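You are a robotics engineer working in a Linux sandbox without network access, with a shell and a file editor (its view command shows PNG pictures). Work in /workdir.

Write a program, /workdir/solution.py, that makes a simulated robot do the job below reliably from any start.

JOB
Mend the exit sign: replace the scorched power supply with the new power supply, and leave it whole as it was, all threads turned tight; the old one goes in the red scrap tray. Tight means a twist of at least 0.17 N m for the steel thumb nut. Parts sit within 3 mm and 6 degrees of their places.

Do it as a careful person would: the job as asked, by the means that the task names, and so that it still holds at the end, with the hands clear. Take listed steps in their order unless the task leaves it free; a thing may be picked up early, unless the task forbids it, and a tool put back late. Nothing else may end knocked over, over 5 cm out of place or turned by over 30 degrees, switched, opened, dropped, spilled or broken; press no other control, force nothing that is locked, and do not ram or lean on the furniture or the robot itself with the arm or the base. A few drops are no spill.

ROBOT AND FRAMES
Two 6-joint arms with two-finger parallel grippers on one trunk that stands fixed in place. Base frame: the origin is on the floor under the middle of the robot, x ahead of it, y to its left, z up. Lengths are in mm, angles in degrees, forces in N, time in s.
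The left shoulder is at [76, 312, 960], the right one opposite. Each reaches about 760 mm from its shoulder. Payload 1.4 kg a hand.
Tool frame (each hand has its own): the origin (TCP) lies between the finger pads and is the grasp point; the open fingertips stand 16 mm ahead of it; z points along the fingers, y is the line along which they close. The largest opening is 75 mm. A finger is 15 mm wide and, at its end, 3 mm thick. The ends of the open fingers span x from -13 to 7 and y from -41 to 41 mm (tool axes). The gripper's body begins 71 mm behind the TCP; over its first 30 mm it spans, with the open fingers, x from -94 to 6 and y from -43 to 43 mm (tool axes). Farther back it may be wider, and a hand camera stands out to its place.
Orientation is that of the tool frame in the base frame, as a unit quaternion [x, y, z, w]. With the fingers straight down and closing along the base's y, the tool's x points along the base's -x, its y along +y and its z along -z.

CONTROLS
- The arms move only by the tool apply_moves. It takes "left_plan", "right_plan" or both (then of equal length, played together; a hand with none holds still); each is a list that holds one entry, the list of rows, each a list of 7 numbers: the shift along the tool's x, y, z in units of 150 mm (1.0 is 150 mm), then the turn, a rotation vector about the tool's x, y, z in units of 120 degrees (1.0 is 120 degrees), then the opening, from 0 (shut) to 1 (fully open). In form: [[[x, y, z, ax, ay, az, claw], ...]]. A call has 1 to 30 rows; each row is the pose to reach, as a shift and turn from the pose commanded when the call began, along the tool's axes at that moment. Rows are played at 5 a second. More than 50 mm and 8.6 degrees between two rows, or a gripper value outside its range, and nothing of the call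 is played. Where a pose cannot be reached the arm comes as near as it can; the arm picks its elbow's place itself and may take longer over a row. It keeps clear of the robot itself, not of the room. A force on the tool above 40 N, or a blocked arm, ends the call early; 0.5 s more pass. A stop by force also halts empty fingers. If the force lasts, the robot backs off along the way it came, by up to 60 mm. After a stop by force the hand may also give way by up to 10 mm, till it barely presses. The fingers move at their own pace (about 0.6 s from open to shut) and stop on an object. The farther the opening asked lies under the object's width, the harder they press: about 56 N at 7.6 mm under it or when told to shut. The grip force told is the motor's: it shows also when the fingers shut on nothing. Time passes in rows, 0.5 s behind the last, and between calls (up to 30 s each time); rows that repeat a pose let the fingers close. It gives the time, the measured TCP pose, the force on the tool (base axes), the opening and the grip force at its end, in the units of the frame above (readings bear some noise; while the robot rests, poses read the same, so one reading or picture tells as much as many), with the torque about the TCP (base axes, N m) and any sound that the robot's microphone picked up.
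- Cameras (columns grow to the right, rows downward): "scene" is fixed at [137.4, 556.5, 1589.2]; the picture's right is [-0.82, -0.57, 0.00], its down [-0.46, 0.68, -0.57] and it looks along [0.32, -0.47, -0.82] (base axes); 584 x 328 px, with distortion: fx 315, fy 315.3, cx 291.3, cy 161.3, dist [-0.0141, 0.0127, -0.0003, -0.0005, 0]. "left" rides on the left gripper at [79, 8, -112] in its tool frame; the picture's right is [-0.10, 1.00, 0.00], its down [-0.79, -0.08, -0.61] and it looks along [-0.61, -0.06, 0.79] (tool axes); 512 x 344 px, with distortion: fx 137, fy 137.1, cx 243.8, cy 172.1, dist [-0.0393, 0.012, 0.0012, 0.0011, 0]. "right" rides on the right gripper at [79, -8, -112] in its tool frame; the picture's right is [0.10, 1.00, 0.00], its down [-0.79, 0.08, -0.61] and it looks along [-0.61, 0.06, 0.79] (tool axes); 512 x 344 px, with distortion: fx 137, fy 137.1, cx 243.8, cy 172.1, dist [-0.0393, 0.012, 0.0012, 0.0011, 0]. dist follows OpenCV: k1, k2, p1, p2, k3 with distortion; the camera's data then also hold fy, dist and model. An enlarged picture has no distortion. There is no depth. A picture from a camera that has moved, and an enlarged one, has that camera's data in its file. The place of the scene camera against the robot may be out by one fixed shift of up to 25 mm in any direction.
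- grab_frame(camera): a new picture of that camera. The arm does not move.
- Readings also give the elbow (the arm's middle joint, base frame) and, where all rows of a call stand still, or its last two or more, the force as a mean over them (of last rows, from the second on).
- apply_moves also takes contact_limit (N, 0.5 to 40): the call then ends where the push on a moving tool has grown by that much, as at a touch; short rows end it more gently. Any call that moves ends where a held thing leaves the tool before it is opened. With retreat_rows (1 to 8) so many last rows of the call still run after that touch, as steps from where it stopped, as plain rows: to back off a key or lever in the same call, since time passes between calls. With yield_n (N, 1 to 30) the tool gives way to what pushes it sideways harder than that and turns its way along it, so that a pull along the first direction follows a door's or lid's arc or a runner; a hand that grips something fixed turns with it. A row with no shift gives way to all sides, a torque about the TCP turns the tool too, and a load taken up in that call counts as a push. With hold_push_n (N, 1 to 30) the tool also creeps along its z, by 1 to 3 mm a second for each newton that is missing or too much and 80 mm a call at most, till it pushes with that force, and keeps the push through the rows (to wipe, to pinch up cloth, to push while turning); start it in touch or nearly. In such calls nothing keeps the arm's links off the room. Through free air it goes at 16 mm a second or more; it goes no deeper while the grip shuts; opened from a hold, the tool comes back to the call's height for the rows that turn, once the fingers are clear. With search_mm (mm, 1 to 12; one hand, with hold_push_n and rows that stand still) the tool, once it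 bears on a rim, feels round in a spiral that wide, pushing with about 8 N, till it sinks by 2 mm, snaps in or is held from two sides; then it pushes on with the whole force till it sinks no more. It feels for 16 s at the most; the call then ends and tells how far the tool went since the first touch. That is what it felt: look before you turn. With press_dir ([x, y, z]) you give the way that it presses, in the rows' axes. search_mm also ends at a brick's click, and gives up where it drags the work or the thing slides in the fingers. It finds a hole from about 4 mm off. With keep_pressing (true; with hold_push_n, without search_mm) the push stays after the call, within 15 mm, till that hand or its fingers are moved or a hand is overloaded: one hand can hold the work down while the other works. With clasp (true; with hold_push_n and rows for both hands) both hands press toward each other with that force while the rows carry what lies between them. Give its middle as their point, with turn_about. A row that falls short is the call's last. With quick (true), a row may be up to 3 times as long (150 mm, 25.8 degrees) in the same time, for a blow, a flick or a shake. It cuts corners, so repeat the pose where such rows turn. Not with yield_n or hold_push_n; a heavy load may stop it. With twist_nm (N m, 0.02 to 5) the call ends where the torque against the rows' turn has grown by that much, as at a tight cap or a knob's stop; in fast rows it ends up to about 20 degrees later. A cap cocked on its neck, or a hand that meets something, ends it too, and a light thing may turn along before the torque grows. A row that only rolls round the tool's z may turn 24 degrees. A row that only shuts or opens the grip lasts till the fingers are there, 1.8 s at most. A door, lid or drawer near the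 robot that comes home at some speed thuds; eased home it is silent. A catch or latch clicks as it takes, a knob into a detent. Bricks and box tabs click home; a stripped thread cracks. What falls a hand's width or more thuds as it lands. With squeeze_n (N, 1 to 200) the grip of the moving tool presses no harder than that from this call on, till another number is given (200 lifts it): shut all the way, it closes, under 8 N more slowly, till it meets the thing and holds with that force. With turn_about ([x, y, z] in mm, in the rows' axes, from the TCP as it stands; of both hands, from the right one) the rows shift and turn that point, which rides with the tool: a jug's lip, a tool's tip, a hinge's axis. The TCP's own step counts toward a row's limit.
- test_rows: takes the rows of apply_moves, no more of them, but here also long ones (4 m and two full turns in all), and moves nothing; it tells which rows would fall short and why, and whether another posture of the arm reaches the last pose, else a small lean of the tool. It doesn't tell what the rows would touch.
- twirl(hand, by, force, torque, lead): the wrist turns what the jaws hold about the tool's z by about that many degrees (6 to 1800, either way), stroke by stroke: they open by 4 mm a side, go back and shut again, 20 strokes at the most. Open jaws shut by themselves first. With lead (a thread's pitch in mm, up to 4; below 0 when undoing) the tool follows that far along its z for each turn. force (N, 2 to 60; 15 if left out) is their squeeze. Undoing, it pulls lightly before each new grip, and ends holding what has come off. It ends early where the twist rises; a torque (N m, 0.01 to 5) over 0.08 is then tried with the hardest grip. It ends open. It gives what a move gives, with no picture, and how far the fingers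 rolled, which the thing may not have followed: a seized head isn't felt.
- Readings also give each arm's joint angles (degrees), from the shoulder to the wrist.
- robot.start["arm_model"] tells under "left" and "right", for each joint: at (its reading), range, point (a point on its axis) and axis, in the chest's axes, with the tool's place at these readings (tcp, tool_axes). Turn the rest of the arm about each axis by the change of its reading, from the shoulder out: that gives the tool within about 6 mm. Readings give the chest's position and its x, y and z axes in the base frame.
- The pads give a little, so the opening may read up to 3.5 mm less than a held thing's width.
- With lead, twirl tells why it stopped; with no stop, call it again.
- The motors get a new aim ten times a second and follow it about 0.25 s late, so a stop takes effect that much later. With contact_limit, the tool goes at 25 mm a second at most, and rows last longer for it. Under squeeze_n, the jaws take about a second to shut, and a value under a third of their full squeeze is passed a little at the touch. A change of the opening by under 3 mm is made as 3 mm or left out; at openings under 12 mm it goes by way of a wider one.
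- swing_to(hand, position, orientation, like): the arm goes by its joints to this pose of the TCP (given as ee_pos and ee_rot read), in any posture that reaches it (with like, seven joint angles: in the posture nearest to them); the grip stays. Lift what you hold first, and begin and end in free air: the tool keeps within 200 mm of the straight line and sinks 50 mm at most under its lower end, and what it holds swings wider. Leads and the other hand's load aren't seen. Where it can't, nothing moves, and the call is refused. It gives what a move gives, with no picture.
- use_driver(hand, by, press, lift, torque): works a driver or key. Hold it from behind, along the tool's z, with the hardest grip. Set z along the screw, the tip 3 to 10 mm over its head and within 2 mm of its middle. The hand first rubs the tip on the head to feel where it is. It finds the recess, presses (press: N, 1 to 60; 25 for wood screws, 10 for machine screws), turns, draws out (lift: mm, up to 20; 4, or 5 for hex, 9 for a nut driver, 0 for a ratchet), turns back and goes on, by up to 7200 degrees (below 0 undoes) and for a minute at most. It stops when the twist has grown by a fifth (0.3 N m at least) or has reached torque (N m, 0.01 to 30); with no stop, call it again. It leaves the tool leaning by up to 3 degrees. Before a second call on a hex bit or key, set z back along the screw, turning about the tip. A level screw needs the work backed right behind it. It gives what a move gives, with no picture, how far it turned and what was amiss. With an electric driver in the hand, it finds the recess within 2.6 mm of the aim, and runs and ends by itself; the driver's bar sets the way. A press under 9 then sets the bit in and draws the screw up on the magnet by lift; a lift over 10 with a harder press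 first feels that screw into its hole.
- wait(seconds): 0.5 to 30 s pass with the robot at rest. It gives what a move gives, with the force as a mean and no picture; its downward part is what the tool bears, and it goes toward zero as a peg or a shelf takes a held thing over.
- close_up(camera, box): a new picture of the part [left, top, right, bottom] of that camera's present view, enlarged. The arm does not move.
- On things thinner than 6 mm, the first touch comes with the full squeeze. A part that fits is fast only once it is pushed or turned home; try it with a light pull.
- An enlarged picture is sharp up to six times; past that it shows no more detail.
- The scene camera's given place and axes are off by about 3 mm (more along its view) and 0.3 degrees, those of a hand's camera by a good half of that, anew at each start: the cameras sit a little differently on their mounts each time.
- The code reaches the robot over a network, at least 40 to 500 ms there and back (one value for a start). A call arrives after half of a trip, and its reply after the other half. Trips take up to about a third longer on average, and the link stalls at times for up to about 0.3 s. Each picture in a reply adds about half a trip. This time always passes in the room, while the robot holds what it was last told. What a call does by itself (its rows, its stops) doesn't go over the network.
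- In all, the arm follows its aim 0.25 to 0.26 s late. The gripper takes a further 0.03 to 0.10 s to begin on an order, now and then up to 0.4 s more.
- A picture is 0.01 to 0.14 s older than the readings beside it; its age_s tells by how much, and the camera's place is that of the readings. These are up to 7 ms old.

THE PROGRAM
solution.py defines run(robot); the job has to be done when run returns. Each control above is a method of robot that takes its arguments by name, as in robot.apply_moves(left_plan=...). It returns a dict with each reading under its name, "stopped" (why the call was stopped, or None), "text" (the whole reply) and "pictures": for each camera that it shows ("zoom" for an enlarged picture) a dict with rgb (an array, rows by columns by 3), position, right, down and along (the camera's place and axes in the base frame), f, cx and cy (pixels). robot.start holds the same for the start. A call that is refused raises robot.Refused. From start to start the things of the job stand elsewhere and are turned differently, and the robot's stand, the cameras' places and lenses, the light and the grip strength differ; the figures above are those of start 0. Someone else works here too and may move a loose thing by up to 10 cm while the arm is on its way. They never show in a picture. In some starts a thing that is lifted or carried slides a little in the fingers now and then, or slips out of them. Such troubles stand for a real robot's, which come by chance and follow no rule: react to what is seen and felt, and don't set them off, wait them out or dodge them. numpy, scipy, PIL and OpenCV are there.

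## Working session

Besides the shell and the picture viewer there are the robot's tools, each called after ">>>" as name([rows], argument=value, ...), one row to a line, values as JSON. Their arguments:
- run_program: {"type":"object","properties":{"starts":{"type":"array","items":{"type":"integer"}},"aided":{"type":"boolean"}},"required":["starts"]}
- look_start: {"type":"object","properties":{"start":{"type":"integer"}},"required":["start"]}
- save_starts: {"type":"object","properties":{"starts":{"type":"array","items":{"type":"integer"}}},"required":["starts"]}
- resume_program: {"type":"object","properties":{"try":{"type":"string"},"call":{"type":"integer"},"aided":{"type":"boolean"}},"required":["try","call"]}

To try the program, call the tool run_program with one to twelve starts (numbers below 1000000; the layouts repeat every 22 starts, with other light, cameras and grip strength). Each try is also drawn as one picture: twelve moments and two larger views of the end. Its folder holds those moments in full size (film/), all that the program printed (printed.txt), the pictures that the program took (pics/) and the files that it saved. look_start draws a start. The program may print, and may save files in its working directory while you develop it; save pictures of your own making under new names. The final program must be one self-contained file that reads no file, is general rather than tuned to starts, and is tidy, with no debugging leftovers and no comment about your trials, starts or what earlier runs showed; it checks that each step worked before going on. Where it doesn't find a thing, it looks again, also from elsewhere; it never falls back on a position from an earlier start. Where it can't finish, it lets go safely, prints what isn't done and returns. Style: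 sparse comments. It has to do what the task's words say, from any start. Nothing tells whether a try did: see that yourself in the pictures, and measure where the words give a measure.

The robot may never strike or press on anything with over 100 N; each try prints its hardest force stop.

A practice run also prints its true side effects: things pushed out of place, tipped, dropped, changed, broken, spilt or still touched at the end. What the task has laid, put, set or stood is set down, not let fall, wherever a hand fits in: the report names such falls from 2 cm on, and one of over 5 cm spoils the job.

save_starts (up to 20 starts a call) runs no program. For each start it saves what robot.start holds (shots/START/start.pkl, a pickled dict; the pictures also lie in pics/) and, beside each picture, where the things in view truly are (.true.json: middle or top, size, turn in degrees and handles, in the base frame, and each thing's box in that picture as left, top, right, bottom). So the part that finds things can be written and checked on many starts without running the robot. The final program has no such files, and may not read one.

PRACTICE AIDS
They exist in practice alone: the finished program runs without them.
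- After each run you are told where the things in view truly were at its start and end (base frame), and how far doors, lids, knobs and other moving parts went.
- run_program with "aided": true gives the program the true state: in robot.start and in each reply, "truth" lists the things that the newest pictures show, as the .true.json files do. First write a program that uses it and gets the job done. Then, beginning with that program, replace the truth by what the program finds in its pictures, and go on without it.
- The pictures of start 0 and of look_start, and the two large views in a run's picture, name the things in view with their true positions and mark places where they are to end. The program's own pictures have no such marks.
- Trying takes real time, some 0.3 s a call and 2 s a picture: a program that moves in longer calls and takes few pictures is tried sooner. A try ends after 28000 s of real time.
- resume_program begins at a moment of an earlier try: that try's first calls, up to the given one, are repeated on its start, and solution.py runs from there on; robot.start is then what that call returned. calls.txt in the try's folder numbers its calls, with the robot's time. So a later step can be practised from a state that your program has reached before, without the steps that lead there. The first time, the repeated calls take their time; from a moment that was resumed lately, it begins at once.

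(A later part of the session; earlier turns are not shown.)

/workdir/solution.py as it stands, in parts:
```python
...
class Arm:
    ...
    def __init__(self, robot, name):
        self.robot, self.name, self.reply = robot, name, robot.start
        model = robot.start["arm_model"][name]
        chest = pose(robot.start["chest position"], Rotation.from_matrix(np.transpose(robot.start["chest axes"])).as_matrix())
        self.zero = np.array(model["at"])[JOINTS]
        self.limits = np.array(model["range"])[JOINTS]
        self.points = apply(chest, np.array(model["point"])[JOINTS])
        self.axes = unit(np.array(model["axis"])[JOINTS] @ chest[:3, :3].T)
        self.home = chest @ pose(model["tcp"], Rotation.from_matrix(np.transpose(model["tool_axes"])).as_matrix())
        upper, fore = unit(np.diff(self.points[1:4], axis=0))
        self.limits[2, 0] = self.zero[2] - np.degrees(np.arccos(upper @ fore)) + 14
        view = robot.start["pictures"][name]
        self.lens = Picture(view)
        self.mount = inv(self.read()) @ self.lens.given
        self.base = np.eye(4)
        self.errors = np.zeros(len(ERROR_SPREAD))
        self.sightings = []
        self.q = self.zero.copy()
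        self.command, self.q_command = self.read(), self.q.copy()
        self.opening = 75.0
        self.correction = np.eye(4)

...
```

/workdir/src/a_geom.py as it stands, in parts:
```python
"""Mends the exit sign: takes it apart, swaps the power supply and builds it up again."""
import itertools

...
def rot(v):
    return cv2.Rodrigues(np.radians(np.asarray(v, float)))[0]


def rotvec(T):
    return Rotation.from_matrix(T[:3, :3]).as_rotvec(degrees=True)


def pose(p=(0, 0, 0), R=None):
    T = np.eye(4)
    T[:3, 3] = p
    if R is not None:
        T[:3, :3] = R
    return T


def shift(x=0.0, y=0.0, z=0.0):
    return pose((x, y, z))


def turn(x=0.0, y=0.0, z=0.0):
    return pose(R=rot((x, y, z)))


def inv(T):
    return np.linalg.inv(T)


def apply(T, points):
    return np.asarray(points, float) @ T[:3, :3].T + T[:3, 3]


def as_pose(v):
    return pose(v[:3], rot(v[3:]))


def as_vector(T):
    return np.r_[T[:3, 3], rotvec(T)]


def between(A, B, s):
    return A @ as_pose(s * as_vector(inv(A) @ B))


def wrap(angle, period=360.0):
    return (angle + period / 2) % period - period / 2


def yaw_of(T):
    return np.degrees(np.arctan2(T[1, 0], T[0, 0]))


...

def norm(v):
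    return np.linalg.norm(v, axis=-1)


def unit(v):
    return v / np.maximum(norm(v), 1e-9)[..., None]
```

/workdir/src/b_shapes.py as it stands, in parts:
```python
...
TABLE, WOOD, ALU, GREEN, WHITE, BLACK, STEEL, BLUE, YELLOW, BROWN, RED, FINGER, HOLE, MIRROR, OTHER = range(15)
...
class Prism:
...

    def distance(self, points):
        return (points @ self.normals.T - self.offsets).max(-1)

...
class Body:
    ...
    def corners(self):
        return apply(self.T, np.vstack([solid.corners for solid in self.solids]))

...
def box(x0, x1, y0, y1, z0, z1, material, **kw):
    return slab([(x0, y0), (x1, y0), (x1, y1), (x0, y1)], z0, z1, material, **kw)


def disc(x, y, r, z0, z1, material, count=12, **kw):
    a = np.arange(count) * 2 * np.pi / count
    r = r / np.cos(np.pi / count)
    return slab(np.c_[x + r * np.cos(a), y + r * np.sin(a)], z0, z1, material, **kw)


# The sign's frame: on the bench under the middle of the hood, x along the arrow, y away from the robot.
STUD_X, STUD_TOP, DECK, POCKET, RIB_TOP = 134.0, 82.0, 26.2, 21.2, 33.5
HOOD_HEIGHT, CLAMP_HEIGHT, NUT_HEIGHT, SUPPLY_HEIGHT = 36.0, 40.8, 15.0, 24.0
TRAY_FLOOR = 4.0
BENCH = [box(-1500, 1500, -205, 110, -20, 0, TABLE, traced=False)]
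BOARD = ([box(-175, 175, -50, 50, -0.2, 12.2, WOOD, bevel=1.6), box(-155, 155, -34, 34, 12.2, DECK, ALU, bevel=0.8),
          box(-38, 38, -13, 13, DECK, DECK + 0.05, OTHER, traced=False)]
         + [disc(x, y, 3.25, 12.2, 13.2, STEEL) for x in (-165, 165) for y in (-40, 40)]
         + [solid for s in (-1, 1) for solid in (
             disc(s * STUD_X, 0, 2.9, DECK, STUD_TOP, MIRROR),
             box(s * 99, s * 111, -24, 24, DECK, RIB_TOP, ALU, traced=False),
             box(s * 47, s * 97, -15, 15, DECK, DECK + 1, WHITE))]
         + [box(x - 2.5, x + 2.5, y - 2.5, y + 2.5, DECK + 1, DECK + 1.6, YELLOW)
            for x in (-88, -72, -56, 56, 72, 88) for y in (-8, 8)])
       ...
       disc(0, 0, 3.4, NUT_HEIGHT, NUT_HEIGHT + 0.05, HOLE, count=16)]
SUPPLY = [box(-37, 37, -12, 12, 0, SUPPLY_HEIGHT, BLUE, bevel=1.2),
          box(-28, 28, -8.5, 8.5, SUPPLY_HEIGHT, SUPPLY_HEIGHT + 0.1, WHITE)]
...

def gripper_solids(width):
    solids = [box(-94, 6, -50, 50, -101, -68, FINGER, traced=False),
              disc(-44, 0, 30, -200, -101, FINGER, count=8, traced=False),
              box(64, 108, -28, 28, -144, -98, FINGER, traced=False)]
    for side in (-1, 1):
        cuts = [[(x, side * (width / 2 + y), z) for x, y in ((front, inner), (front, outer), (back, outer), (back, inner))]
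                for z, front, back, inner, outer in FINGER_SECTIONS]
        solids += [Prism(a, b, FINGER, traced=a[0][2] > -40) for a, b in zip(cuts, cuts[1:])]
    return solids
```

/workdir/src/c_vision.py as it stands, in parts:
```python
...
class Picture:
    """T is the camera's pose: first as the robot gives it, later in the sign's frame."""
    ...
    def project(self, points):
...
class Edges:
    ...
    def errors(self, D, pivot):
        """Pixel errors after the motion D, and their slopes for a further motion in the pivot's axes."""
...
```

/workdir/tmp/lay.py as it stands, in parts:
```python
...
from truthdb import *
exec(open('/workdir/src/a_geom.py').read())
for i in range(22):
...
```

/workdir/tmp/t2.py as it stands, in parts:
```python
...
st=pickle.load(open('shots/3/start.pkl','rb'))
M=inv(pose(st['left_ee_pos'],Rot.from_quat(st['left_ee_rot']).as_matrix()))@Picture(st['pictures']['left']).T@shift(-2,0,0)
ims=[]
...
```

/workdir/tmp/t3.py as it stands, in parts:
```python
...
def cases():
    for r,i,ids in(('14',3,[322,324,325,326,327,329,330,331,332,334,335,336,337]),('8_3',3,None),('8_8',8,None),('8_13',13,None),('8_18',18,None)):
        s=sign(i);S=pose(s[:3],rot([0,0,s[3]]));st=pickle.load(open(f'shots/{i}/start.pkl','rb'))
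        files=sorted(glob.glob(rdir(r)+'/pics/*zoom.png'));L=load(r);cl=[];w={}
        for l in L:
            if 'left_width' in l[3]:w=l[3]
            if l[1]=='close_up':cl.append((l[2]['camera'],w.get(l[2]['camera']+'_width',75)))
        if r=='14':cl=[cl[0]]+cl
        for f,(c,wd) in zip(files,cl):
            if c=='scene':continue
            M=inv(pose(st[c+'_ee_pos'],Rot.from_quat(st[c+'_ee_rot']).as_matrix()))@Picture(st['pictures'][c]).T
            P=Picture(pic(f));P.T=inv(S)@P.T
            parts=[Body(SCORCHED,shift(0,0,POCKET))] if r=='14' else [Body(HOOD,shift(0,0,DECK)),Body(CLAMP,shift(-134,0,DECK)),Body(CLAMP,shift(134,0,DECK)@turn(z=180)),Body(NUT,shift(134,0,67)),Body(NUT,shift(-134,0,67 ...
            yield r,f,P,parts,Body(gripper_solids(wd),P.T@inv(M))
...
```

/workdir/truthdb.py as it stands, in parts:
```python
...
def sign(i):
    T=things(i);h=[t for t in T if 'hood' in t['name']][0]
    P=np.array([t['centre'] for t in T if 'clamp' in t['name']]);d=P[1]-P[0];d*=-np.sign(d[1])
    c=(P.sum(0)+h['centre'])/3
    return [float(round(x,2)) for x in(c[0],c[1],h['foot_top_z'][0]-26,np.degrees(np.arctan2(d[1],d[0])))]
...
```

```bash
cd /workdir && python3 - <<'E'
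s=open('src/b_shapes.py').read()
for a,b in (("134.0, 82.0, 26.2, 21.2, 33.5","134.0, 82.0, 26.0, 20.6, 33.5"),("36.0, 40.8, 15.0, 24.0","36.1, 40.8, 15.0, 24.0"),
 ("box(-175, 175, -50, 50, -0.2, 12.2, WOOD, bevel=1.6), box(-155, 155, -34, 34, 12.2, DECK, ALU, bevel=0.8)","box(-175, 175, -50, 50, -0.2, 12.2, WOOD, bevel=1.9), box(-155, 155, -34, 34, 12.2, DECK, ALU, bevel=1.0)"),
 ("disc(x, y, 3.25, 12.2, 13.2, STEEL)","disc(x, y, 3.3, 12.2, 12.7, STEEL)"),("STUD_X, 0, 2.9,","STUD_X, 0, 2.8,"),
 ("DECK, DECK + 1, WHITE","DECK, DECK + 1.8, WHITE"),("DECK + 1, DECK + 1.6, YELLOW","DECK + 1.8, DECK + 2.1, YELLOW"),("box(-37, 37, -12, 12","box(-36.8, 36.8, -12, 12")):
    assert a in s,a;s=s.replace(a,b)
s=s.replace('''    def distance(self, points):
        points = apply(inv(self.T), points)''','''    def frame(self, spacing=10.0):
        """Points along all the edges."""
        ends = np.vstack([solid.corners[solid.edges[:, :2]] for solid in self.solids])
        points = np.vstack([np.linspace(a, b, int(norm(b - a) / spacing) + 2) for a, b in ends])
        return apply(self.T, points[np.unique(np.round(points / (spacing / 2)), axis=0, return_index=True)[1]])

    def distance(self, points):
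        points = apply(inv(self.T), points)''')
s=s.replace("def gripper_solids(width):","@functools.lru_cache(maxsize=64)\ndef gripper_solids(width):")
s+='''

FINGERS_DOWN = pose(R=[[0, -1, 0], [-1, 0, 0], [0, 0, -1]])


def hand(point, yaw, pitch, lean=0.0):
    """The tool's pose with the middle of its pads at the point. At yaw 0 the camera is on the robot's side."""
    return pose(point) @ turn(z=yaw) @ turn(y=lean) @ FINGERS_DOWN @ turn(y=-pitch) @ shift(z=-10)


class Part(Body):
    """A loose thing. It is gripped across its y axis; rim is how far over its home it first meets the sign."""

    def __init__(self, name, solids, home, material, grip=(0, 0, 0), width=0.0, rim=0.0):
        self.arm = None
        super().__init__(solids, home)
        self.name, self.home, self.material, self.grip, self.width, self.rim = name, home, material, grip, width, rim
        self.opening = min(width + 22, 75.0)
        self.points = Body(solids).frame()
        self.height = self.points[:, 2].max()

    @property
    def T(self):
        return self.arm.tool @ self.place if self.arm else self.place

    @T.setter
    def T(self, T):
        self.place = inv(self.arm.tool) @ T if self.arm else T

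    def give_to(self, arm):
        T, self.arm = self.T, arm
        self.T = T

    def off_home(self):
        return as_vector(inv(self.home) @ self.T)

    def on_sign(self):
        return bool((np.abs(self.off_home()[:2]) < 8).all())
'''
open('src/b_shapes.py','w').write(s)
s=open('src/a_geom.py').read()
s=s.replace("import itertools","import functools\nimport itertools")
s=s.replace('''def norm(v):''','''def level(T):
    return pose(T[:3, 3]) @ turn(z=yaw_of(T))


def gap(A, B):
    """The shift and turn from A to B, in the axes that both are given in."""
    return np.r_[B[:3, 3] - A[:3, 3], rotvec(B[:3, :3] @ A[:3, :3].T)]


def bearing(v):
    return np.degrees(np.arctan2(v[1], v[0]))


def norm(v):''').replace("return np.degrees(np.arctan2(T[1, 0], T[0, 0]))","return bearing(T[:, 0])")
s=s.replace('''def between(A, B, s):
    return A @ as_pose(s * as_vector(inv(A) @ B))


''','')
open('src/a_geom.py','w').write(s)
import pickle,numpy as np
D=np.array([np.r_[st['left_ee_pos'],st['right_ee_pos'],st['chest position']] for st in (pickle.load(open(f'shots/{i}/start.pkl','rb')) for i in range(24))]);print(D.min(0),D.max(0))
E
cat > src/d_arm.py <<'E'


# ---------------------------------------------------------------- the arms

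JOINTS = [0, 1, 3, 4, 5, 6]
# How far each joint trails its command: against its motion, and always. Its stiffness in N m per degree.
DRAG = np.array([0.2, 0.82, 0.5, 0.36, 0.3, 0.38])
DROOP = np.array([0.0, -0.15, 0.0, 0.0, 0.0, 0.0])
STIFFNESS = np.radians([70, 70, 70, 10, 10, 10])
# Spread of an arm's unknowns: joint offsets, pose of its base, sag of three joints, place of the tool.
ERROR_SPREAD = np.r_[2, 2, 3, 3.5, 3, 3, 50, 50, 30, 0.2, 0.2, 6, 0.6, 0.6, 0.6, 0.7, 0.7, 0.7]
GEAR_PLAY = np.array([0.14, 0.06, 0.08, 0.14, 0.14, 0.16])
TRUNK = Body([box(-300, 150, -420, 420, 850, 895, OTHER)] + [disc(60, y, 60, 850, 1020, OTHER) for y in (-300, 300)])


class Trouble(Exception):
    """A step did not work out."""


class Arm:
    """One arm. Poses are the tool's true ones in the sign's frame, unless they are called nominal."""

    def __init__(self, robot, name):
        self.robot, self.name, self.reply = robot, name, robot.start
        self.side = -1 if name == "left" else 1
        model = robot.start["arm_model"][name]
        chest = pose(robot.start["chest position"], np.transpose(robot.start["chest axes"]))
        self.zero = np.array(model["at"])[JOINTS]
        self.limits = np.array(model["range"])[JOINTS]
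        self.points = apply(chest, np.array(model["point"])[JOINTS])
        self.axes = unit(np.array(model["axis"])[JOINTS] @ chest[:3, :3].T)
        self.home = as_pose(as_vector(chest @ pose(model["tcp"], np.transpose(model["tool_axes"]))))
        upper, fore = unit(np.diff(self.points[1:4], axis=0))
        self.limits[2, 0] = self.zero[2] - np.degrees(np.arccos(upper @ fore)) + 14
        self.lens = Picture(robot.start["pictures"][name])
        self.mount = inv(self.read()) @ self.lens.T
        self.opening, self.in_step = 75.0, False
        self.take(robot.start)
        self.command, self.q_command = self.read(), self.q
        self.set_base(np.eye(4))

    def set_base(self, base):
        self.base, self.correction, self.sightings = base, np.eye(4), []
        self.errors, self.doubt = np.zeros(len(ERROR_SPREAD)), np.diag(ERROR_SPREAD ** 2)

    def read(self):
        return pose(self.reply[self.name + "_ee_pos"], Rotation.from_quat(self.reply[self.name + "_ee_rot"]).as_matrix())

    @property
    def width(self):
        return self.reply[self.name + "_width"]

    @property
    def tool(self):
        return self.forward(self.q)[0] @ self.correction

    @property
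    def stand(self):
        """The robot's base frame in the sign's frame."""
        return as_pose(self.errors[6:12]) @ self.base

    def gripper(self):
        return Body(gripper_solids(round(self.width, 1)), self.tool)

    def nominal(self, q):
        """The tool's pose in the base frame as the robot reckons it, and its Jacobian."""
        R, t, axes, points = np.eye(3), np.zeros(3), [], []
        for axis, point, angle in zip(self.axes, self.points, q - self.zero):
            axes.append(R @ axis)
            points.append(R @ point + t)
            R = R @ rot(axis * angle)
            t = points[-1] - R @ point
        T = pose(t, R) @ self.home
        return T, np.vstack([np.radians(np.cross(axes, T[:3, 3] - points)).T, np.transpose(axes)])

    def forward(self, q, errors=None):
        e = self.errors if errors is None else errors
        q = q + e[:6]
        q[1:4] += e[12:15] * self.nominal(q)[1][2, 1:4] / 8
        T, J = self.nominal(q)
        base = as_pose(e[6:12]) @ self.base
        return base @ T @ pose(e[15:18]), (base[:3, :3] @ J.reshape(2, 3, 6)).reshape(6, 6)

    def solve(self, T, q, forward=None):
        """Joint angles near q for a pose, or None where it is out of reach."""
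        for _ in range(14):
            at, J = (forward or self.forward)(q)
            miss = gap(at, T)
            if np.abs(miss).max() < 0.02:
                return q
            step = np.linalg.solve(J.T @ J + 1e-4 * np.eye(6), J.T @ miss)
            q = np.clip(q + step * min(1, 30 / np.abs(step).max()), self.limits[:, 0] + 2, self.limits[:, 1] - 2)
        return None

    def posture(self, T, forward=None):
        """Joint angles for a pose, with the elbow up."""
        q = np.r_[self.zero[0], 30, 90, 50, 90, 0]
        goal = T if forward else inv(self.stand) @ T
        swing = bearing(apply(goal, (-44, 0, -166)) - self.points[0]) - bearing(self.points[3] - self.points[0])
        q[0] += wrap(swing) * self.axes[0, 2]
        at, J = self.nominal(q)
        q[5] = wrap(bearing(goal[:, 1]) - bearing(at[:, 1])) * np.sign(J[5, 5])
        return self.solve(T, np.clip(q, *self.limits.T), forward)

    def strain(self, T):
        """Grows as a pose nears the joints' limits or the trunk; infinite where it can't be held."""
        q = self.posture(T)
        if q is None:
            return np.inf
        room = np.r_[np.minimum(q - self.limits[:, 0], self.limits[:, 1] - q), self.trunk_room(q) / 3]
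        return np.inf if room.min() < 4 else (np.maximum(14 - room, 0) ** 2).sum() / 10

    def trunk_room(self, q):
        points = [(79, 0, -112), (-70, -25, -85), (-70, 25, -85), (0, 0, -20), (-44, 0, -170)]
        return TRUNK.distance(apply(self.nominal(q)[0], points)).min() - 42

    def spread(self):
        """How far the tool may be from where it is thought to be."""
        at, J = self.forward(self.q)
        slope = np.column_stack([gap(at, self.forward(self.q, self.errors + 0.01 * d)[0]) / 0.01
                                 for d in np.eye(len(self.errors))])
        return 1.3 * np.sqrt(np.diag(slope @ self.doubt @ slope.T) + ((J * GEAR_PLAY) ** 2).sum(1))

    def learn(self, seen, covariance):
        """Refits the arm's errors to all the poses at which the tool has been seen."""
        J = self.forward(self.q)[1] * GEAR_PLAY
        whiten = inv(np.linalg.cholesky(J @ J.T + 6 * covariance + np.diag([0.05] * 3 + [0.003] * 3)))
        self.sightings = [s for s in self.sightings if np.abs(s[0] - self.q).max() > 5][-20:] + [(self.q, seen, whiten)]

        def residuals(e):
            return np.concatenate([W @ gap(self.forward(q, e)[0], T) for q, T, W in self.sightings] + [e / ERROR_SPREAD])

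        for _ in range(3 if len(self.sightings) < 4 else 1):
            r = residuals(self.errors)
            slope = np.column_stack([(residuals(self.errors + 0.01 * d) - r) / 0.01 for d in np.eye(len(self.errors))])
            self.doubt = inv(slope.T @ slope)
            self.errors = self.errors - self.doubt @ slope.T @ r

    def take(self, reply):
        self.reply = reply
        angles = np.array(reply[self.name + "_joint angles"])[JOINTS]
        at, J = self.nominal(angles)
        weight = np.r_[3.0, 3.0, 3.0, 8.0, 8.0, 8.0]
        self.q = angles + np.linalg.lstsq(np.vstack([J * weight[:, None], 12 * np.eye(6)]),
                                          np.r_[gap(at, self.read()) * weight, np.zeros(6)], rcond=None)[0]

    def swing(self, q):
        """Goes by the joints, which also makes the robot's commanded pose known."""
        T = self.nominal(q)[0]
        try:
            self.take(self.robot.swing_to(hand=self.name, position=T[:3, 3].tolist(), like=np.insert(q, 2, 0).tolist(),
                                          orientation=Rotation.from_matrix(T[:3, :3]).as_quat().tolist()))
        except self.robot.Refused as refusal:
            raise Trouble(str(refusal))
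        self.settle(q)
        self.in_step = True

    def settle(self, q):
        """Notes what the robot is commanded to after a call that should have ended at q."""
        stop = self.reply["stopped"] or next((key for key in self.reply if "out of reach" in key), None)
        self.q_command = self.q if stop else q
        self.command = self.nominal(self.q_command)[0]
        if stop:
            self.in_step = False
            raise Trouble(stop)

    def play(self, commands, **options):
        """Sends joint commands as rows."""
        poses, before = [], self.q_command
        for q in commands:
            step = gap(self.nominal(before)[0], self.nominal(q)[0])
            count = int(np.ceil(max(norm(step[:3]) / 45, norm(step[3:]) / 8.2, 0.01)))
            poses += [before + (q - before) * k / count for k in range(1, count + 1)]
            before = q
        while poses:
            steps = [as_vector(inv(self.command) @ self.nominal(q)[0]) for q in poses[:30]]
            rows = [[*(step[:3] / 150).tolist(), *(step[3:] / 120).tolist(), float(self.opening / 75)]
                    for step in itertools.takewhile(lambda step: norm(step[3:]) < 170, steps)]
            try:
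                self.take(self.robot.apply_moves(**{self.name + "_plan": [rows]}, **options))
            except self.robot.Refused as refusal:
                raise Trouble(str(refusal))
            self.settle(poses[len(rows) - 1])
            poses = poses[len(rows):]

    def line(self, A, B, pace):
        """Poses along a straight line; the hand turns the way that its wrist allows."""
        foot = apply(self.stand, self.points[0])
        ways = [bearing(T[:3, 3] - foot) for T in (A, B)]
        twists = [wrap(bearing(T[:, 1]) - way - 90) for T, way in zip((A, B), ways)]
        twist = twists[1] - twists[0] + wrap(ways[1] - ways[0])
        tilt, offset = gap(A, turn(z=-twist) @ B)[3:], B[:3, 3] - A[:3, 3]
        count = int(np.ceil(max(norm(offset) / pace, np.hypot(norm(tilt), twist) / 7, 0.01)))
        return [pose(A[:3, 3] + s * offset, rot((0, 0, s * twist)) @ rot(s * tilt) @ A[:3, :3])
                for s in np.arange(1, count + 1) / count]

    def trace(self, poses, pace=25.0):
        """Joint angles, row by row, on the way through the poses; None where that is out of reach."""
        path = [self.q]
        for A, B in zip([self.forward(self.q)[0], *poses], poses):
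            for T in self.line(A, B, pace):
                path.append(self.solve(T, path[-1]))
                if path[-1] is None or self.trunk_room(path[-1]) < min(0, self.trunk_room(self.q)):
                    return None
        return path

    def move(self, *poses, pace=25.0, **options):
        """Goes through the poses, leading each joint by its drag."""
        if norm(gap(self.tool, poses[-1]) * (1, 1, 1, 4, 4, 4)) > 70:
            self.correction = np.eye(4)
        path = self.trace([T @ inv(self.correction) for T in poses], pace)
        if path is None:
            raise Trouble(f"a pose is out of the {self.name} arm's reach")
        path[-1:] = [path[-1] + s * (path[-2] - path[-1]) for s in (0.4, 0.1, 0)]
        lead, commands = np.clip(self.q_command - self.q - DROOP, -DRAG, DRAG), []
        for before, q in zip(path, path[1:]):
            lead = np.clip(lead + 6 * (q - before), -DRAG, DRAG)
            commands.append(q + lead + DROOP)
        self.play(commands, **options)

    def slopes(self, point):
        """The Jacobian of a point that rides with the tool."""
        J = self.forward(self.q)[1]
        return np.vstack([J[:3] + np.radians(np.cross(J[3:].T, point - self.tool[:3, 3])).T, J[3:]])

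    def nudge(self, step, rows=3):
        """Turns some joints a little, first taking up their drag, while the others rest."""
        way, lead = np.sign(step), self.q_command - self.q - DROOP
        lead = np.where(np.abs(step) > 0.02, way * np.clip(lead * way, 0.85 * DRAG, 2 * DRAG), 0)
        self.play([self.q + lead + DROOP + s * step for s in np.linspace(0, 1, rows + 1)])

    def trim(self, point, dx, dy, yaw):
        """Shifts a point sideways by the wrist alone, which sticks least."""
        self.nudge(np.r_[0, 0, 0, 0.9 * np.linalg.solve(self.slopes(point)[[0, 1, 5], 3:], (dx, dy, yaw))])

    def dip(self, point, dz):
        """Raises or lowers a point by the shoulder alone, so along a known arc."""
        self.nudge(np.r_[0, dz / self.slopes(point)[2, 1], 0, 0, 0, 0], rows=int(abs(dz) / 2) + 2)

    def load(self, point, push=0.0, twist=0.0, rows=4):
        """Presses down (N) and twists about the vertical (N m) at a point that something holds still."""
        J = self.slopes(point)
        give = (twist * J[5] - push * np.degrees(J[2]) / 1000) / STIFFNESS
        end = self.q + DROOP + give + DRAG * np.clip(3 * give, -1, 1)
        self.play([self.q_command + (end - self.q_command) * k / rows for k in range(1, rows + 1)])

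    def grip(self, opening, **options):
        self.opening = opening
        self.play([self.q_command] * 2, **options)

    def picture(self, points=None, zoom=6.0):
        """An undistorted picture of the hand's camera that frames the points."""
        size = self.lens.size
        self.lens.T = self.tool @ self.mount
        uv = np.array([(0, 0), size]) if points is None else np.clip(self.lens.project(points), 0, size)
        half = size / 2 * np.clip((np.ptp(uv, axis=0) / size).max() * 1.08, 1 / zoom, 0.9)
        centre = np.clip((uv.min(0) + uv.max(0)) / 2, half, size - half)
        frame = [int(round(v)) for v in (*(centre - half), *(centre + half))]
        picture = Picture(self.robot.close_up(camera=self.name, box=frame)["pictures"]["zoom"])
        picture.T = self.lens.T
        return picture
E
```

```text
[ 2.319e+02  1.674e+02  9.806e+02  2.259e+02 -4.984e+02  9.825e+02
 -2.000e-01 -2.000e-01  9.598e+02] [ 3.0600e+02  5.0000e+02  1.0304e+03  3.1430e+02 -5.2400e+01  1.0299e+03
  2.0000e-01  1.0000e-01  9.6020e+02]
```

```bash
cd /workdir && ls && wc -l src/*.py
```

```text
__pycache__
cal1.py
cal2.py
cal3.py
ck.py
dev.py
devlog.py
dv.py
ex1.py
ex2.py
ex3.py
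ex4.py
ex5.py
exbase.py
known.py
lib0.py
lib1.py
mk.sh
mont.py
mt.py
old
pics
rl.py
runs
shots
solution.py
src
start0
t1.py
tmp
truthdb.py
   82 src/a_geom.py
  195 src/b_shapes.py
  174 src/c_vision.py
  261 src/d_arm.py
  712 total
```

```bash
cd /workdir && cat src/a_geom.py src/b_shapes.py
```

```text
"""Mends the exit sign: takes it apart, swaps the power supply and builds it up again."""
import functools
import itertools

import cv2
import numpy as np
from scipy.spatial.transform import Rotation


# ---------------------------------------------------------------- geometry (mm, degrees)

def rot(v):
    return cv2.Rodrigues(np.radians(np.asarray(v, float)))[0]


def rotvec(T):
    return Rotation.from_matrix(T[:3, :3]).as_rotvec(degrees=True)


def pose(p=(0, 0, 0), R=None):
    T = np.eye(4)
    T[:3, 3] = p
    if R is not None:
        T[:3, :3] = R
    return T


def shift(x=0.0, y=0.0, z=0.0):
    return pose((x, y, z))


def turn(x=0.0, y=0.0, z=0.0):
    return pose(R=rot((x, y, z)))


def inv(T):
    return np.linalg.inv(T)


def apply(T, points):
    return np.asarray(points, float) @ T[:3, :3].T + T[:3, 3]


def as_pose(v):
    return pose(v[:3], rot(v[3:]))


def as_vector(T):
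    return np.r_[T[:3, 3], rotvec(T)]


def wrap(angle, period=360.0):
    return (angle + period / 2) % period - period / 2


def yaw_of(T):
    return bearing(T[:, 0])


def tilt_of(T):
    return np.degrees(np.arccos(np.clip(T[2, 2], -1, 1)))


def level(T):
    return pose(T[:3, 3]) @ turn(z=yaw_of(T))


def gap(A, B):
    """The shift and turn from A to B, in the axes that both are given in."""
    return np.r_[B[:3, 3] - A[:3, 3], rotvec(B[:3, :3] @ A[:3, :3].T)]


def bearing(v):
    return np.degrees(np.arctan2(v[1], v[0]))


def norm(v):
    return np.linalg.norm(v, axis=-1)


def unit(v):
    return v / np.maximum(norm(v), 1e-9)[..., None]


# ---------------------------------------------------------------- shapes

TABLE, WOOD, ALU, GREEN, WHITE, BLACK, STEEL, BLUE, YELLOW, BROWN, RED, FINGER, HOLE, MIRROR, OTHER = range(15)

# How each material looks (log brightness, log red/green, log blue/yellow) and how much that varies.
LOOK, SPREAD = np.hsplit(np.array([
    [0.0, -0.15, -0.12, 0.35, 0.04, 0.05], [0.0, 0.27, -0.55, 0.4, 0.05, 0.08], [0.25, 0.04, -0.1, 0.4, 0.05, 0.08],
    [-0.45, -0.8, -0.2, 0.5, 0.25, 0.3], [0.65, 0.02, -0.07, 0.2, 0.04, 0.05], [-0.8, 0.04, -0.05, 0.25, 0.05, 0.06],
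    [-0.05, 0.04, -0.08, 0.4, 0.04, 0.06], [-0.35, -0.6, 0.75, 0.5, 0.2, 0.15], [0.1, 0.2, -1.3, 0.3, 0.08, 0.35],
    [-0.7, 0.35, -0.55, 0.35, 0.08, 0.12], [-0.7, 1.3, -0.8, 0.4, 0.25, 0.25], [-0.95, 0.05, -0.12, 0.2, 0.06, 0.08],
    [-1.6, 0.0, -0.05, 0.3, 0.2, 0.2], [-0.3, 0.0, -0.1, 2.0, 0.5, 0.5], [0.0, 0.0, -0.1, 2.0, 1.0, 1.0]]), 2)


class Prism:
    """A convex solid between two matching polygons. A surface is twice its material, plus one on top."""

    def __init__(self, bottom, top, material, sides=None, bevel=0.0, traced=True):
        bottom, top = np.array(bottom, float), np.array(top, float)
        n = len(bottom)
        self.corners = V = np.vstack([bottom, top])
        self.surfaces = np.r_[np.full(n + 1, 2 * (material if sides is None else sides)), 2 * material + 1]
        self.bevel, self.traced = bevel, traced
        self.middle = V.mean(0)
        self.radius = norm(V - self.middle).max()
        i = np.arange(n)
        j = (i + 1) % n
        caps = [np.cross(p - p.mean(0), p[j] - p.mean(0)).sum(0) for p in (bottom, top)]
        normals = unit(np.vstack([np.cross(top[j] - bottom, top - bottom[j])] + caps))
        centres = np.vstack([(bottom + bottom[j] + top + top[j]) / 4, bottom.mean(0), top.mean(0)])
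        self.normals = normals * np.sign(((centres - self.middle) * normals).sum(1))[:, None]
        self.offsets = (self.normals * centres).sum(1)
        # Each edge: its two corners and its two faces.
        self.edges = np.vstack([np.c_[i, j, i, np.full(n, n)], np.c_[i + n, j + n, i, np.full(n, n + 1)],
                                np.c_[j, j + n, i, j]])

    def distance(self, points):
        return (points @ self.normals.T - self.offsets).max(-1)

    def hit(self, eye, rays):
        """The unit rays that meet the solid, how far off, and on which surface."""
        to = self.middle - eye
        near = np.flatnonzero(to @ to - (rays @ to) ** 2 <= self.radius ** 2)
        if not len(near):
            return near, near, near
        rate = rays[near] @ self.normals.T
        rate[np.abs(rate) < 1e-9] = 1e-9
        t = (self.offsets - self.normals @ eye) / rate
        entries = np.where(rate < 0, t, -np.inf)
        enter = entries.max(1)
        met = (enter < np.where(rate > 0, t, np.inf).min(1)) & (enter > 0)
        return near[met], enter[met], self.surfaces[entries[met].argmax(1)]

    def outline(self, eye, spacing):
        """Points on the outline and round the top as seen from eye, the way out at each, and the surface inside."""
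        front = self.normals @ eye > self.offsets
        first, second = front[self.edges[:, 2]], front[self.edges[:, 3]]
        e = self.edges[(first != second) | (second & (self.edges[:, 3] == len(front) - 1))]
        a, b = self.corners[e[:, 0]], self.corners[e[:, 1]]
        length = norm(b - a)
        count = np.where(length > 0.5, np.ceil(length / spacing), 0).astype(int)
        k = np.repeat(np.arange(len(e)), count)
        s = (np.arange(len(k)) - np.repeat(np.cumsum(count) - count, count) + 0.5) / count[k]
        points = a[k] + s[:, None] * (b - a)[k]
        inside, beyond = np.where(front[e[k, 3]], e[k, 3:1:-1].T, e[k, 2:].T)
        corner = self.normals[inside] + self.normals[beyond]
        crease = front[beyond, None]
        out = unit(np.cross((b - a)[k], points - eye))
        out *= np.sign((out * np.where(crease, self.normals[beyond], corner)).sum(1))[:, None]
        rounding = 2 * (out * corner).sum(1) / (corner * corner).sum(1) - 1
        return points - self.bevel * np.where(crease, 0.29 * corner, rounding[:, None] * out), out, self.surfaces[inside]


class Body:
    def __init__(self, solids, T=None):
        self.solids, self.T = solids, np.eye(4) if T is None else T

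    def moved(self, D):
        return Body(self.solids, D @ self.T)

    def corners(self):
        return apply(self.T, np.vstack([solid.corners for solid in self.solids]))

    def frame(self, spacing=10.0):
        """Points along all the edges."""
        ends = np.vstack([solid.corners[solid.edges[:, :2]] for solid in self.solids])
        points = np.vstack([np.linspace(a, b, int(norm(b - a) / spacing) + 2) for a, b in ends])
        return apply(self.T, points[np.unique(np.round(points / (spacing / 2)), axis=0, return_index=True)[1]])

    def distance(self, points):
        points = apply(inv(self.T), points)
        return np.min([solid.distance(points) for solid in self.solids], 0)


def slab(polygon, z0, z1, material, **kw):
    return Prism([(x, y, z0) for x, y in polygon], [(x, y, z1) for x, y in polygon], material, **kw)


def box(x0, x1, y0, y1, z0, z1, material, **kw):
    return slab([(x0, y0), (x1, y0), (x1, y1), (x0, y1)], z0, z1, material, **kw)


def disc(x, y, r, z0, z1, material, count=12, **kw):
    a = np.arange(count) * 2 * np.pi / count
    r = r / np.cos(np.pi / count)
    return slab(np.c_[x + r * np.cos(a), y + r * np.sin(a)], z0, z1, material, **kw)


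# The sign's frame: on the bench under the middle of the hood, x along the arrow, y away from the robot.
STUD_X, STUD_TOP, DECK, POCKET, RIB_TOP = 134.0, 82.0, 26.0, 20.6, 33.5
HOOD_HEIGHT, CLAMP_HEIGHT, NUT_HEIGHT, SUPPLY_HEIGHT = 36.1, 40.8, 15.0, 24.0
TRAY_FLOOR = 4.0

BENCH = [box(-1500, 1500, -205, 110, -20, 0, TABLE, traced=False)]
BOARD = ([box(-175, 175, -50, 50, -0.2, 12.2, WOOD, bevel=1.9), box(-155, 155, -34, 34, 12.2, DECK, ALU, bevel=1.0),
          box(-38, 38, -13, 13, DECK, DECK + 0.05, OTHER, traced=False)]
         + [disc(x, y, 3.3, 12.2, 12.7, STEEL) for x in (-165, 165) for y in (-40, 40)]
         + [solid for s in (-1, 1) for solid in (
             disc(s * STUD_X, 0, 2.8, DECK, STUD_TOP, MIRROR),
             box(s * 99, s * 111, -24, 24, DECK, RIB_TOP, ALU, traced=False),
             box(s * 47, s * 97, -15, 15, DECK, DECK + 1.8, WHITE))]
         + [box(x - 2.5, x + 2.5, y - 2.5, y + 2.5, DECK + 1.8, DECK + 2.1, YELLOW)
            for x in (-88, -72, -56, 56, 72, 88) for y in (-8, 8)])
HOOD = ([box(-115, 115, -27.9, 27.9, 0, HOOD_HEIGHT, GREEN, bevel=0.8),
         slab([(68, -18.9), (93.6, 0), (68, 18.9)], HOOD_HEIGHT, HOOD_HEIGHT + 0.1, WHITE)]
        + [box(*stroke, HOOD_HEIGHT, HOOD_HEIGHT + 0.1, WHITE) for stroke in (
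            (42.9, 69, -6.7, 6.7), (-62.5, -55.1, -18.1, 18.1), (-56, -48, 11.6, 18.1), (-56, -48, -18.1, -11.6),
            (-56, -49, -2.8, 3.6), (-25.2, -17.8, -18.1, 18.1), (-15.4, -0.5, 11.6, 18.1), (-11.7, -4.3, -18.1, 12))]
        + [box(-46, -27, -18.1, 18.1, HOOD_HEIGHT, HOOD_HEIGHT + 0.1, OTHER, traced=False)])
CLAMP = [box(-17, 17.8, -21, 21, 0, CLAMP_HEIGHT, BLACK, bevel=0.7),
         box(16, 28.8, -21, 21, HOOD_HEIGHT + 0.3, CLAMP_HEIGHT, BLACK, bevel=0.7),
         disc(0, 0, 3.6, CLAMP_HEIGHT, CLAMP_HEIGHT + 0.05, HOLE, count=16)]
NUT = [disc(0, 0, 12.1, 0, NUT_HEIGHT, STEEL, count=32, sides=MIRROR),
       disc(0, 0, 3.4, NUT_HEIGHT, NUT_HEIGHT + 0.05, HOLE, count=16)]
SUPPLY = [box(-36.8, 36.8, -12, 12, 0, SUPPLY_HEIGHT, BLUE, bevel=1.2),
          box(-28, 28, -8.5, 8.5, SUPPLY_HEIGHT, SUPPLY_HEIGHT + 0.1, WHITE)]
SCORCHED = [box(-36.8, 36.8, -12, 12, 0, SUPPLY_HEIGHT, BROWN, bevel=1.2)]
TRAY = [box(-56, 56, -73, 73, 0, TRAY_FLOOR, RED)] + [wall for s in (-1, 1) for wall in (
    box(s * 54.5, s * 57.5, -73, 73, 0, 30, RED), box(-55.5, 55.5, s * 72, s * 75, 0, 30, RED))]

# Cross-sections of a finger in the tool frame: z, front x, back x, inner y, outer y.
FINGER_SECTIONS = [(16, 2.5, -0.8, 0, 1.5), (14.5, 6, -5.4, 0, 3.0), (11, 6, -9.3, 0, 3.3), (-5, 6, -21.4, -0.1, 6.3),
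                   (-9, 6, -26.2, 0.5, 6.5), (-25, 6, -40.5, 1.4, 12.8), (-45, 6, -64.4, 4.4, 21.3),
                   (-52, 6, -94, 3, 26), (-71, 6, -94, 3, 27)]


@functools.lru_cache(maxsize=64)
def gripper_solids(width):
    solids = [box(-94, 6, -50, 50, -101, -68, FINGER, traced=False),
              disc(-44, 0, 30, -200, -101, FINGER, count=8, traced=False),
              box(64, 108, -28, 28, -144, -98, FINGER, traced=False)]
    for side in (-1, 1):
        cuts = [[(x, side * (width / 2 + y), z) for x, y in ((front, inner), (front, outer), (back, outer), (back, inner))]
                for z, front, back, inner, outer in FINGER_SECTIONS]
        solids += [Prism(a, b, FINGER, traced=a[0][2] > -40) for a, b in zip(cuts, cuts[1:])]
    return solids


FINGERS_DOWN = pose(R=[[0, -1, 0], [-1, 0, 0], [0, 0, -1]])


def hand(point, yaw, pitch, lean=0.0):
    """The tool's pose with the middle of its pads at the point. At yaw 0 the camera is on the robot's side."""
    return pose(point) @ turn(z=yaw) @ turn(y=lean) @ FINGERS_DOWN @ turn(y=-pitch) @ shift(z=-10)


class Part(Body):
    """A loose thing. It is gripped across its y axis; rim is how far over its home it first meets the sign."""

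    def __init__(self, name, solids, home, material, grip=(0, 0, 0), width=0.0, rim=0.0):
        self.arm = None
        super().__init__(solids, home)
        self.name, self.home, self.material, self.grip, self.width, self.rim = name, home, material, grip, width, rim
        self.opening = min(width + 22, 75.0)
        self.points = Body(solids).frame()
        self.height = self.points[:, 2].max()

    @property
    def T(self):
        return self.arm.tool @ self.place if self.arm else self.place

    @T.setter
    def T(self, T):
        self.place = inv(self.arm.tool) @ T if self.arm else T

    def give_to(self, arm):
        T, self.arm = self.T, arm
        self.T = T

    def off_home(self):
        return as_vector(inv(self.home) @ self.T)

    def on_sign(self):
        return bool((np.abs(self.off_home()[:2]) < 8).all())
```

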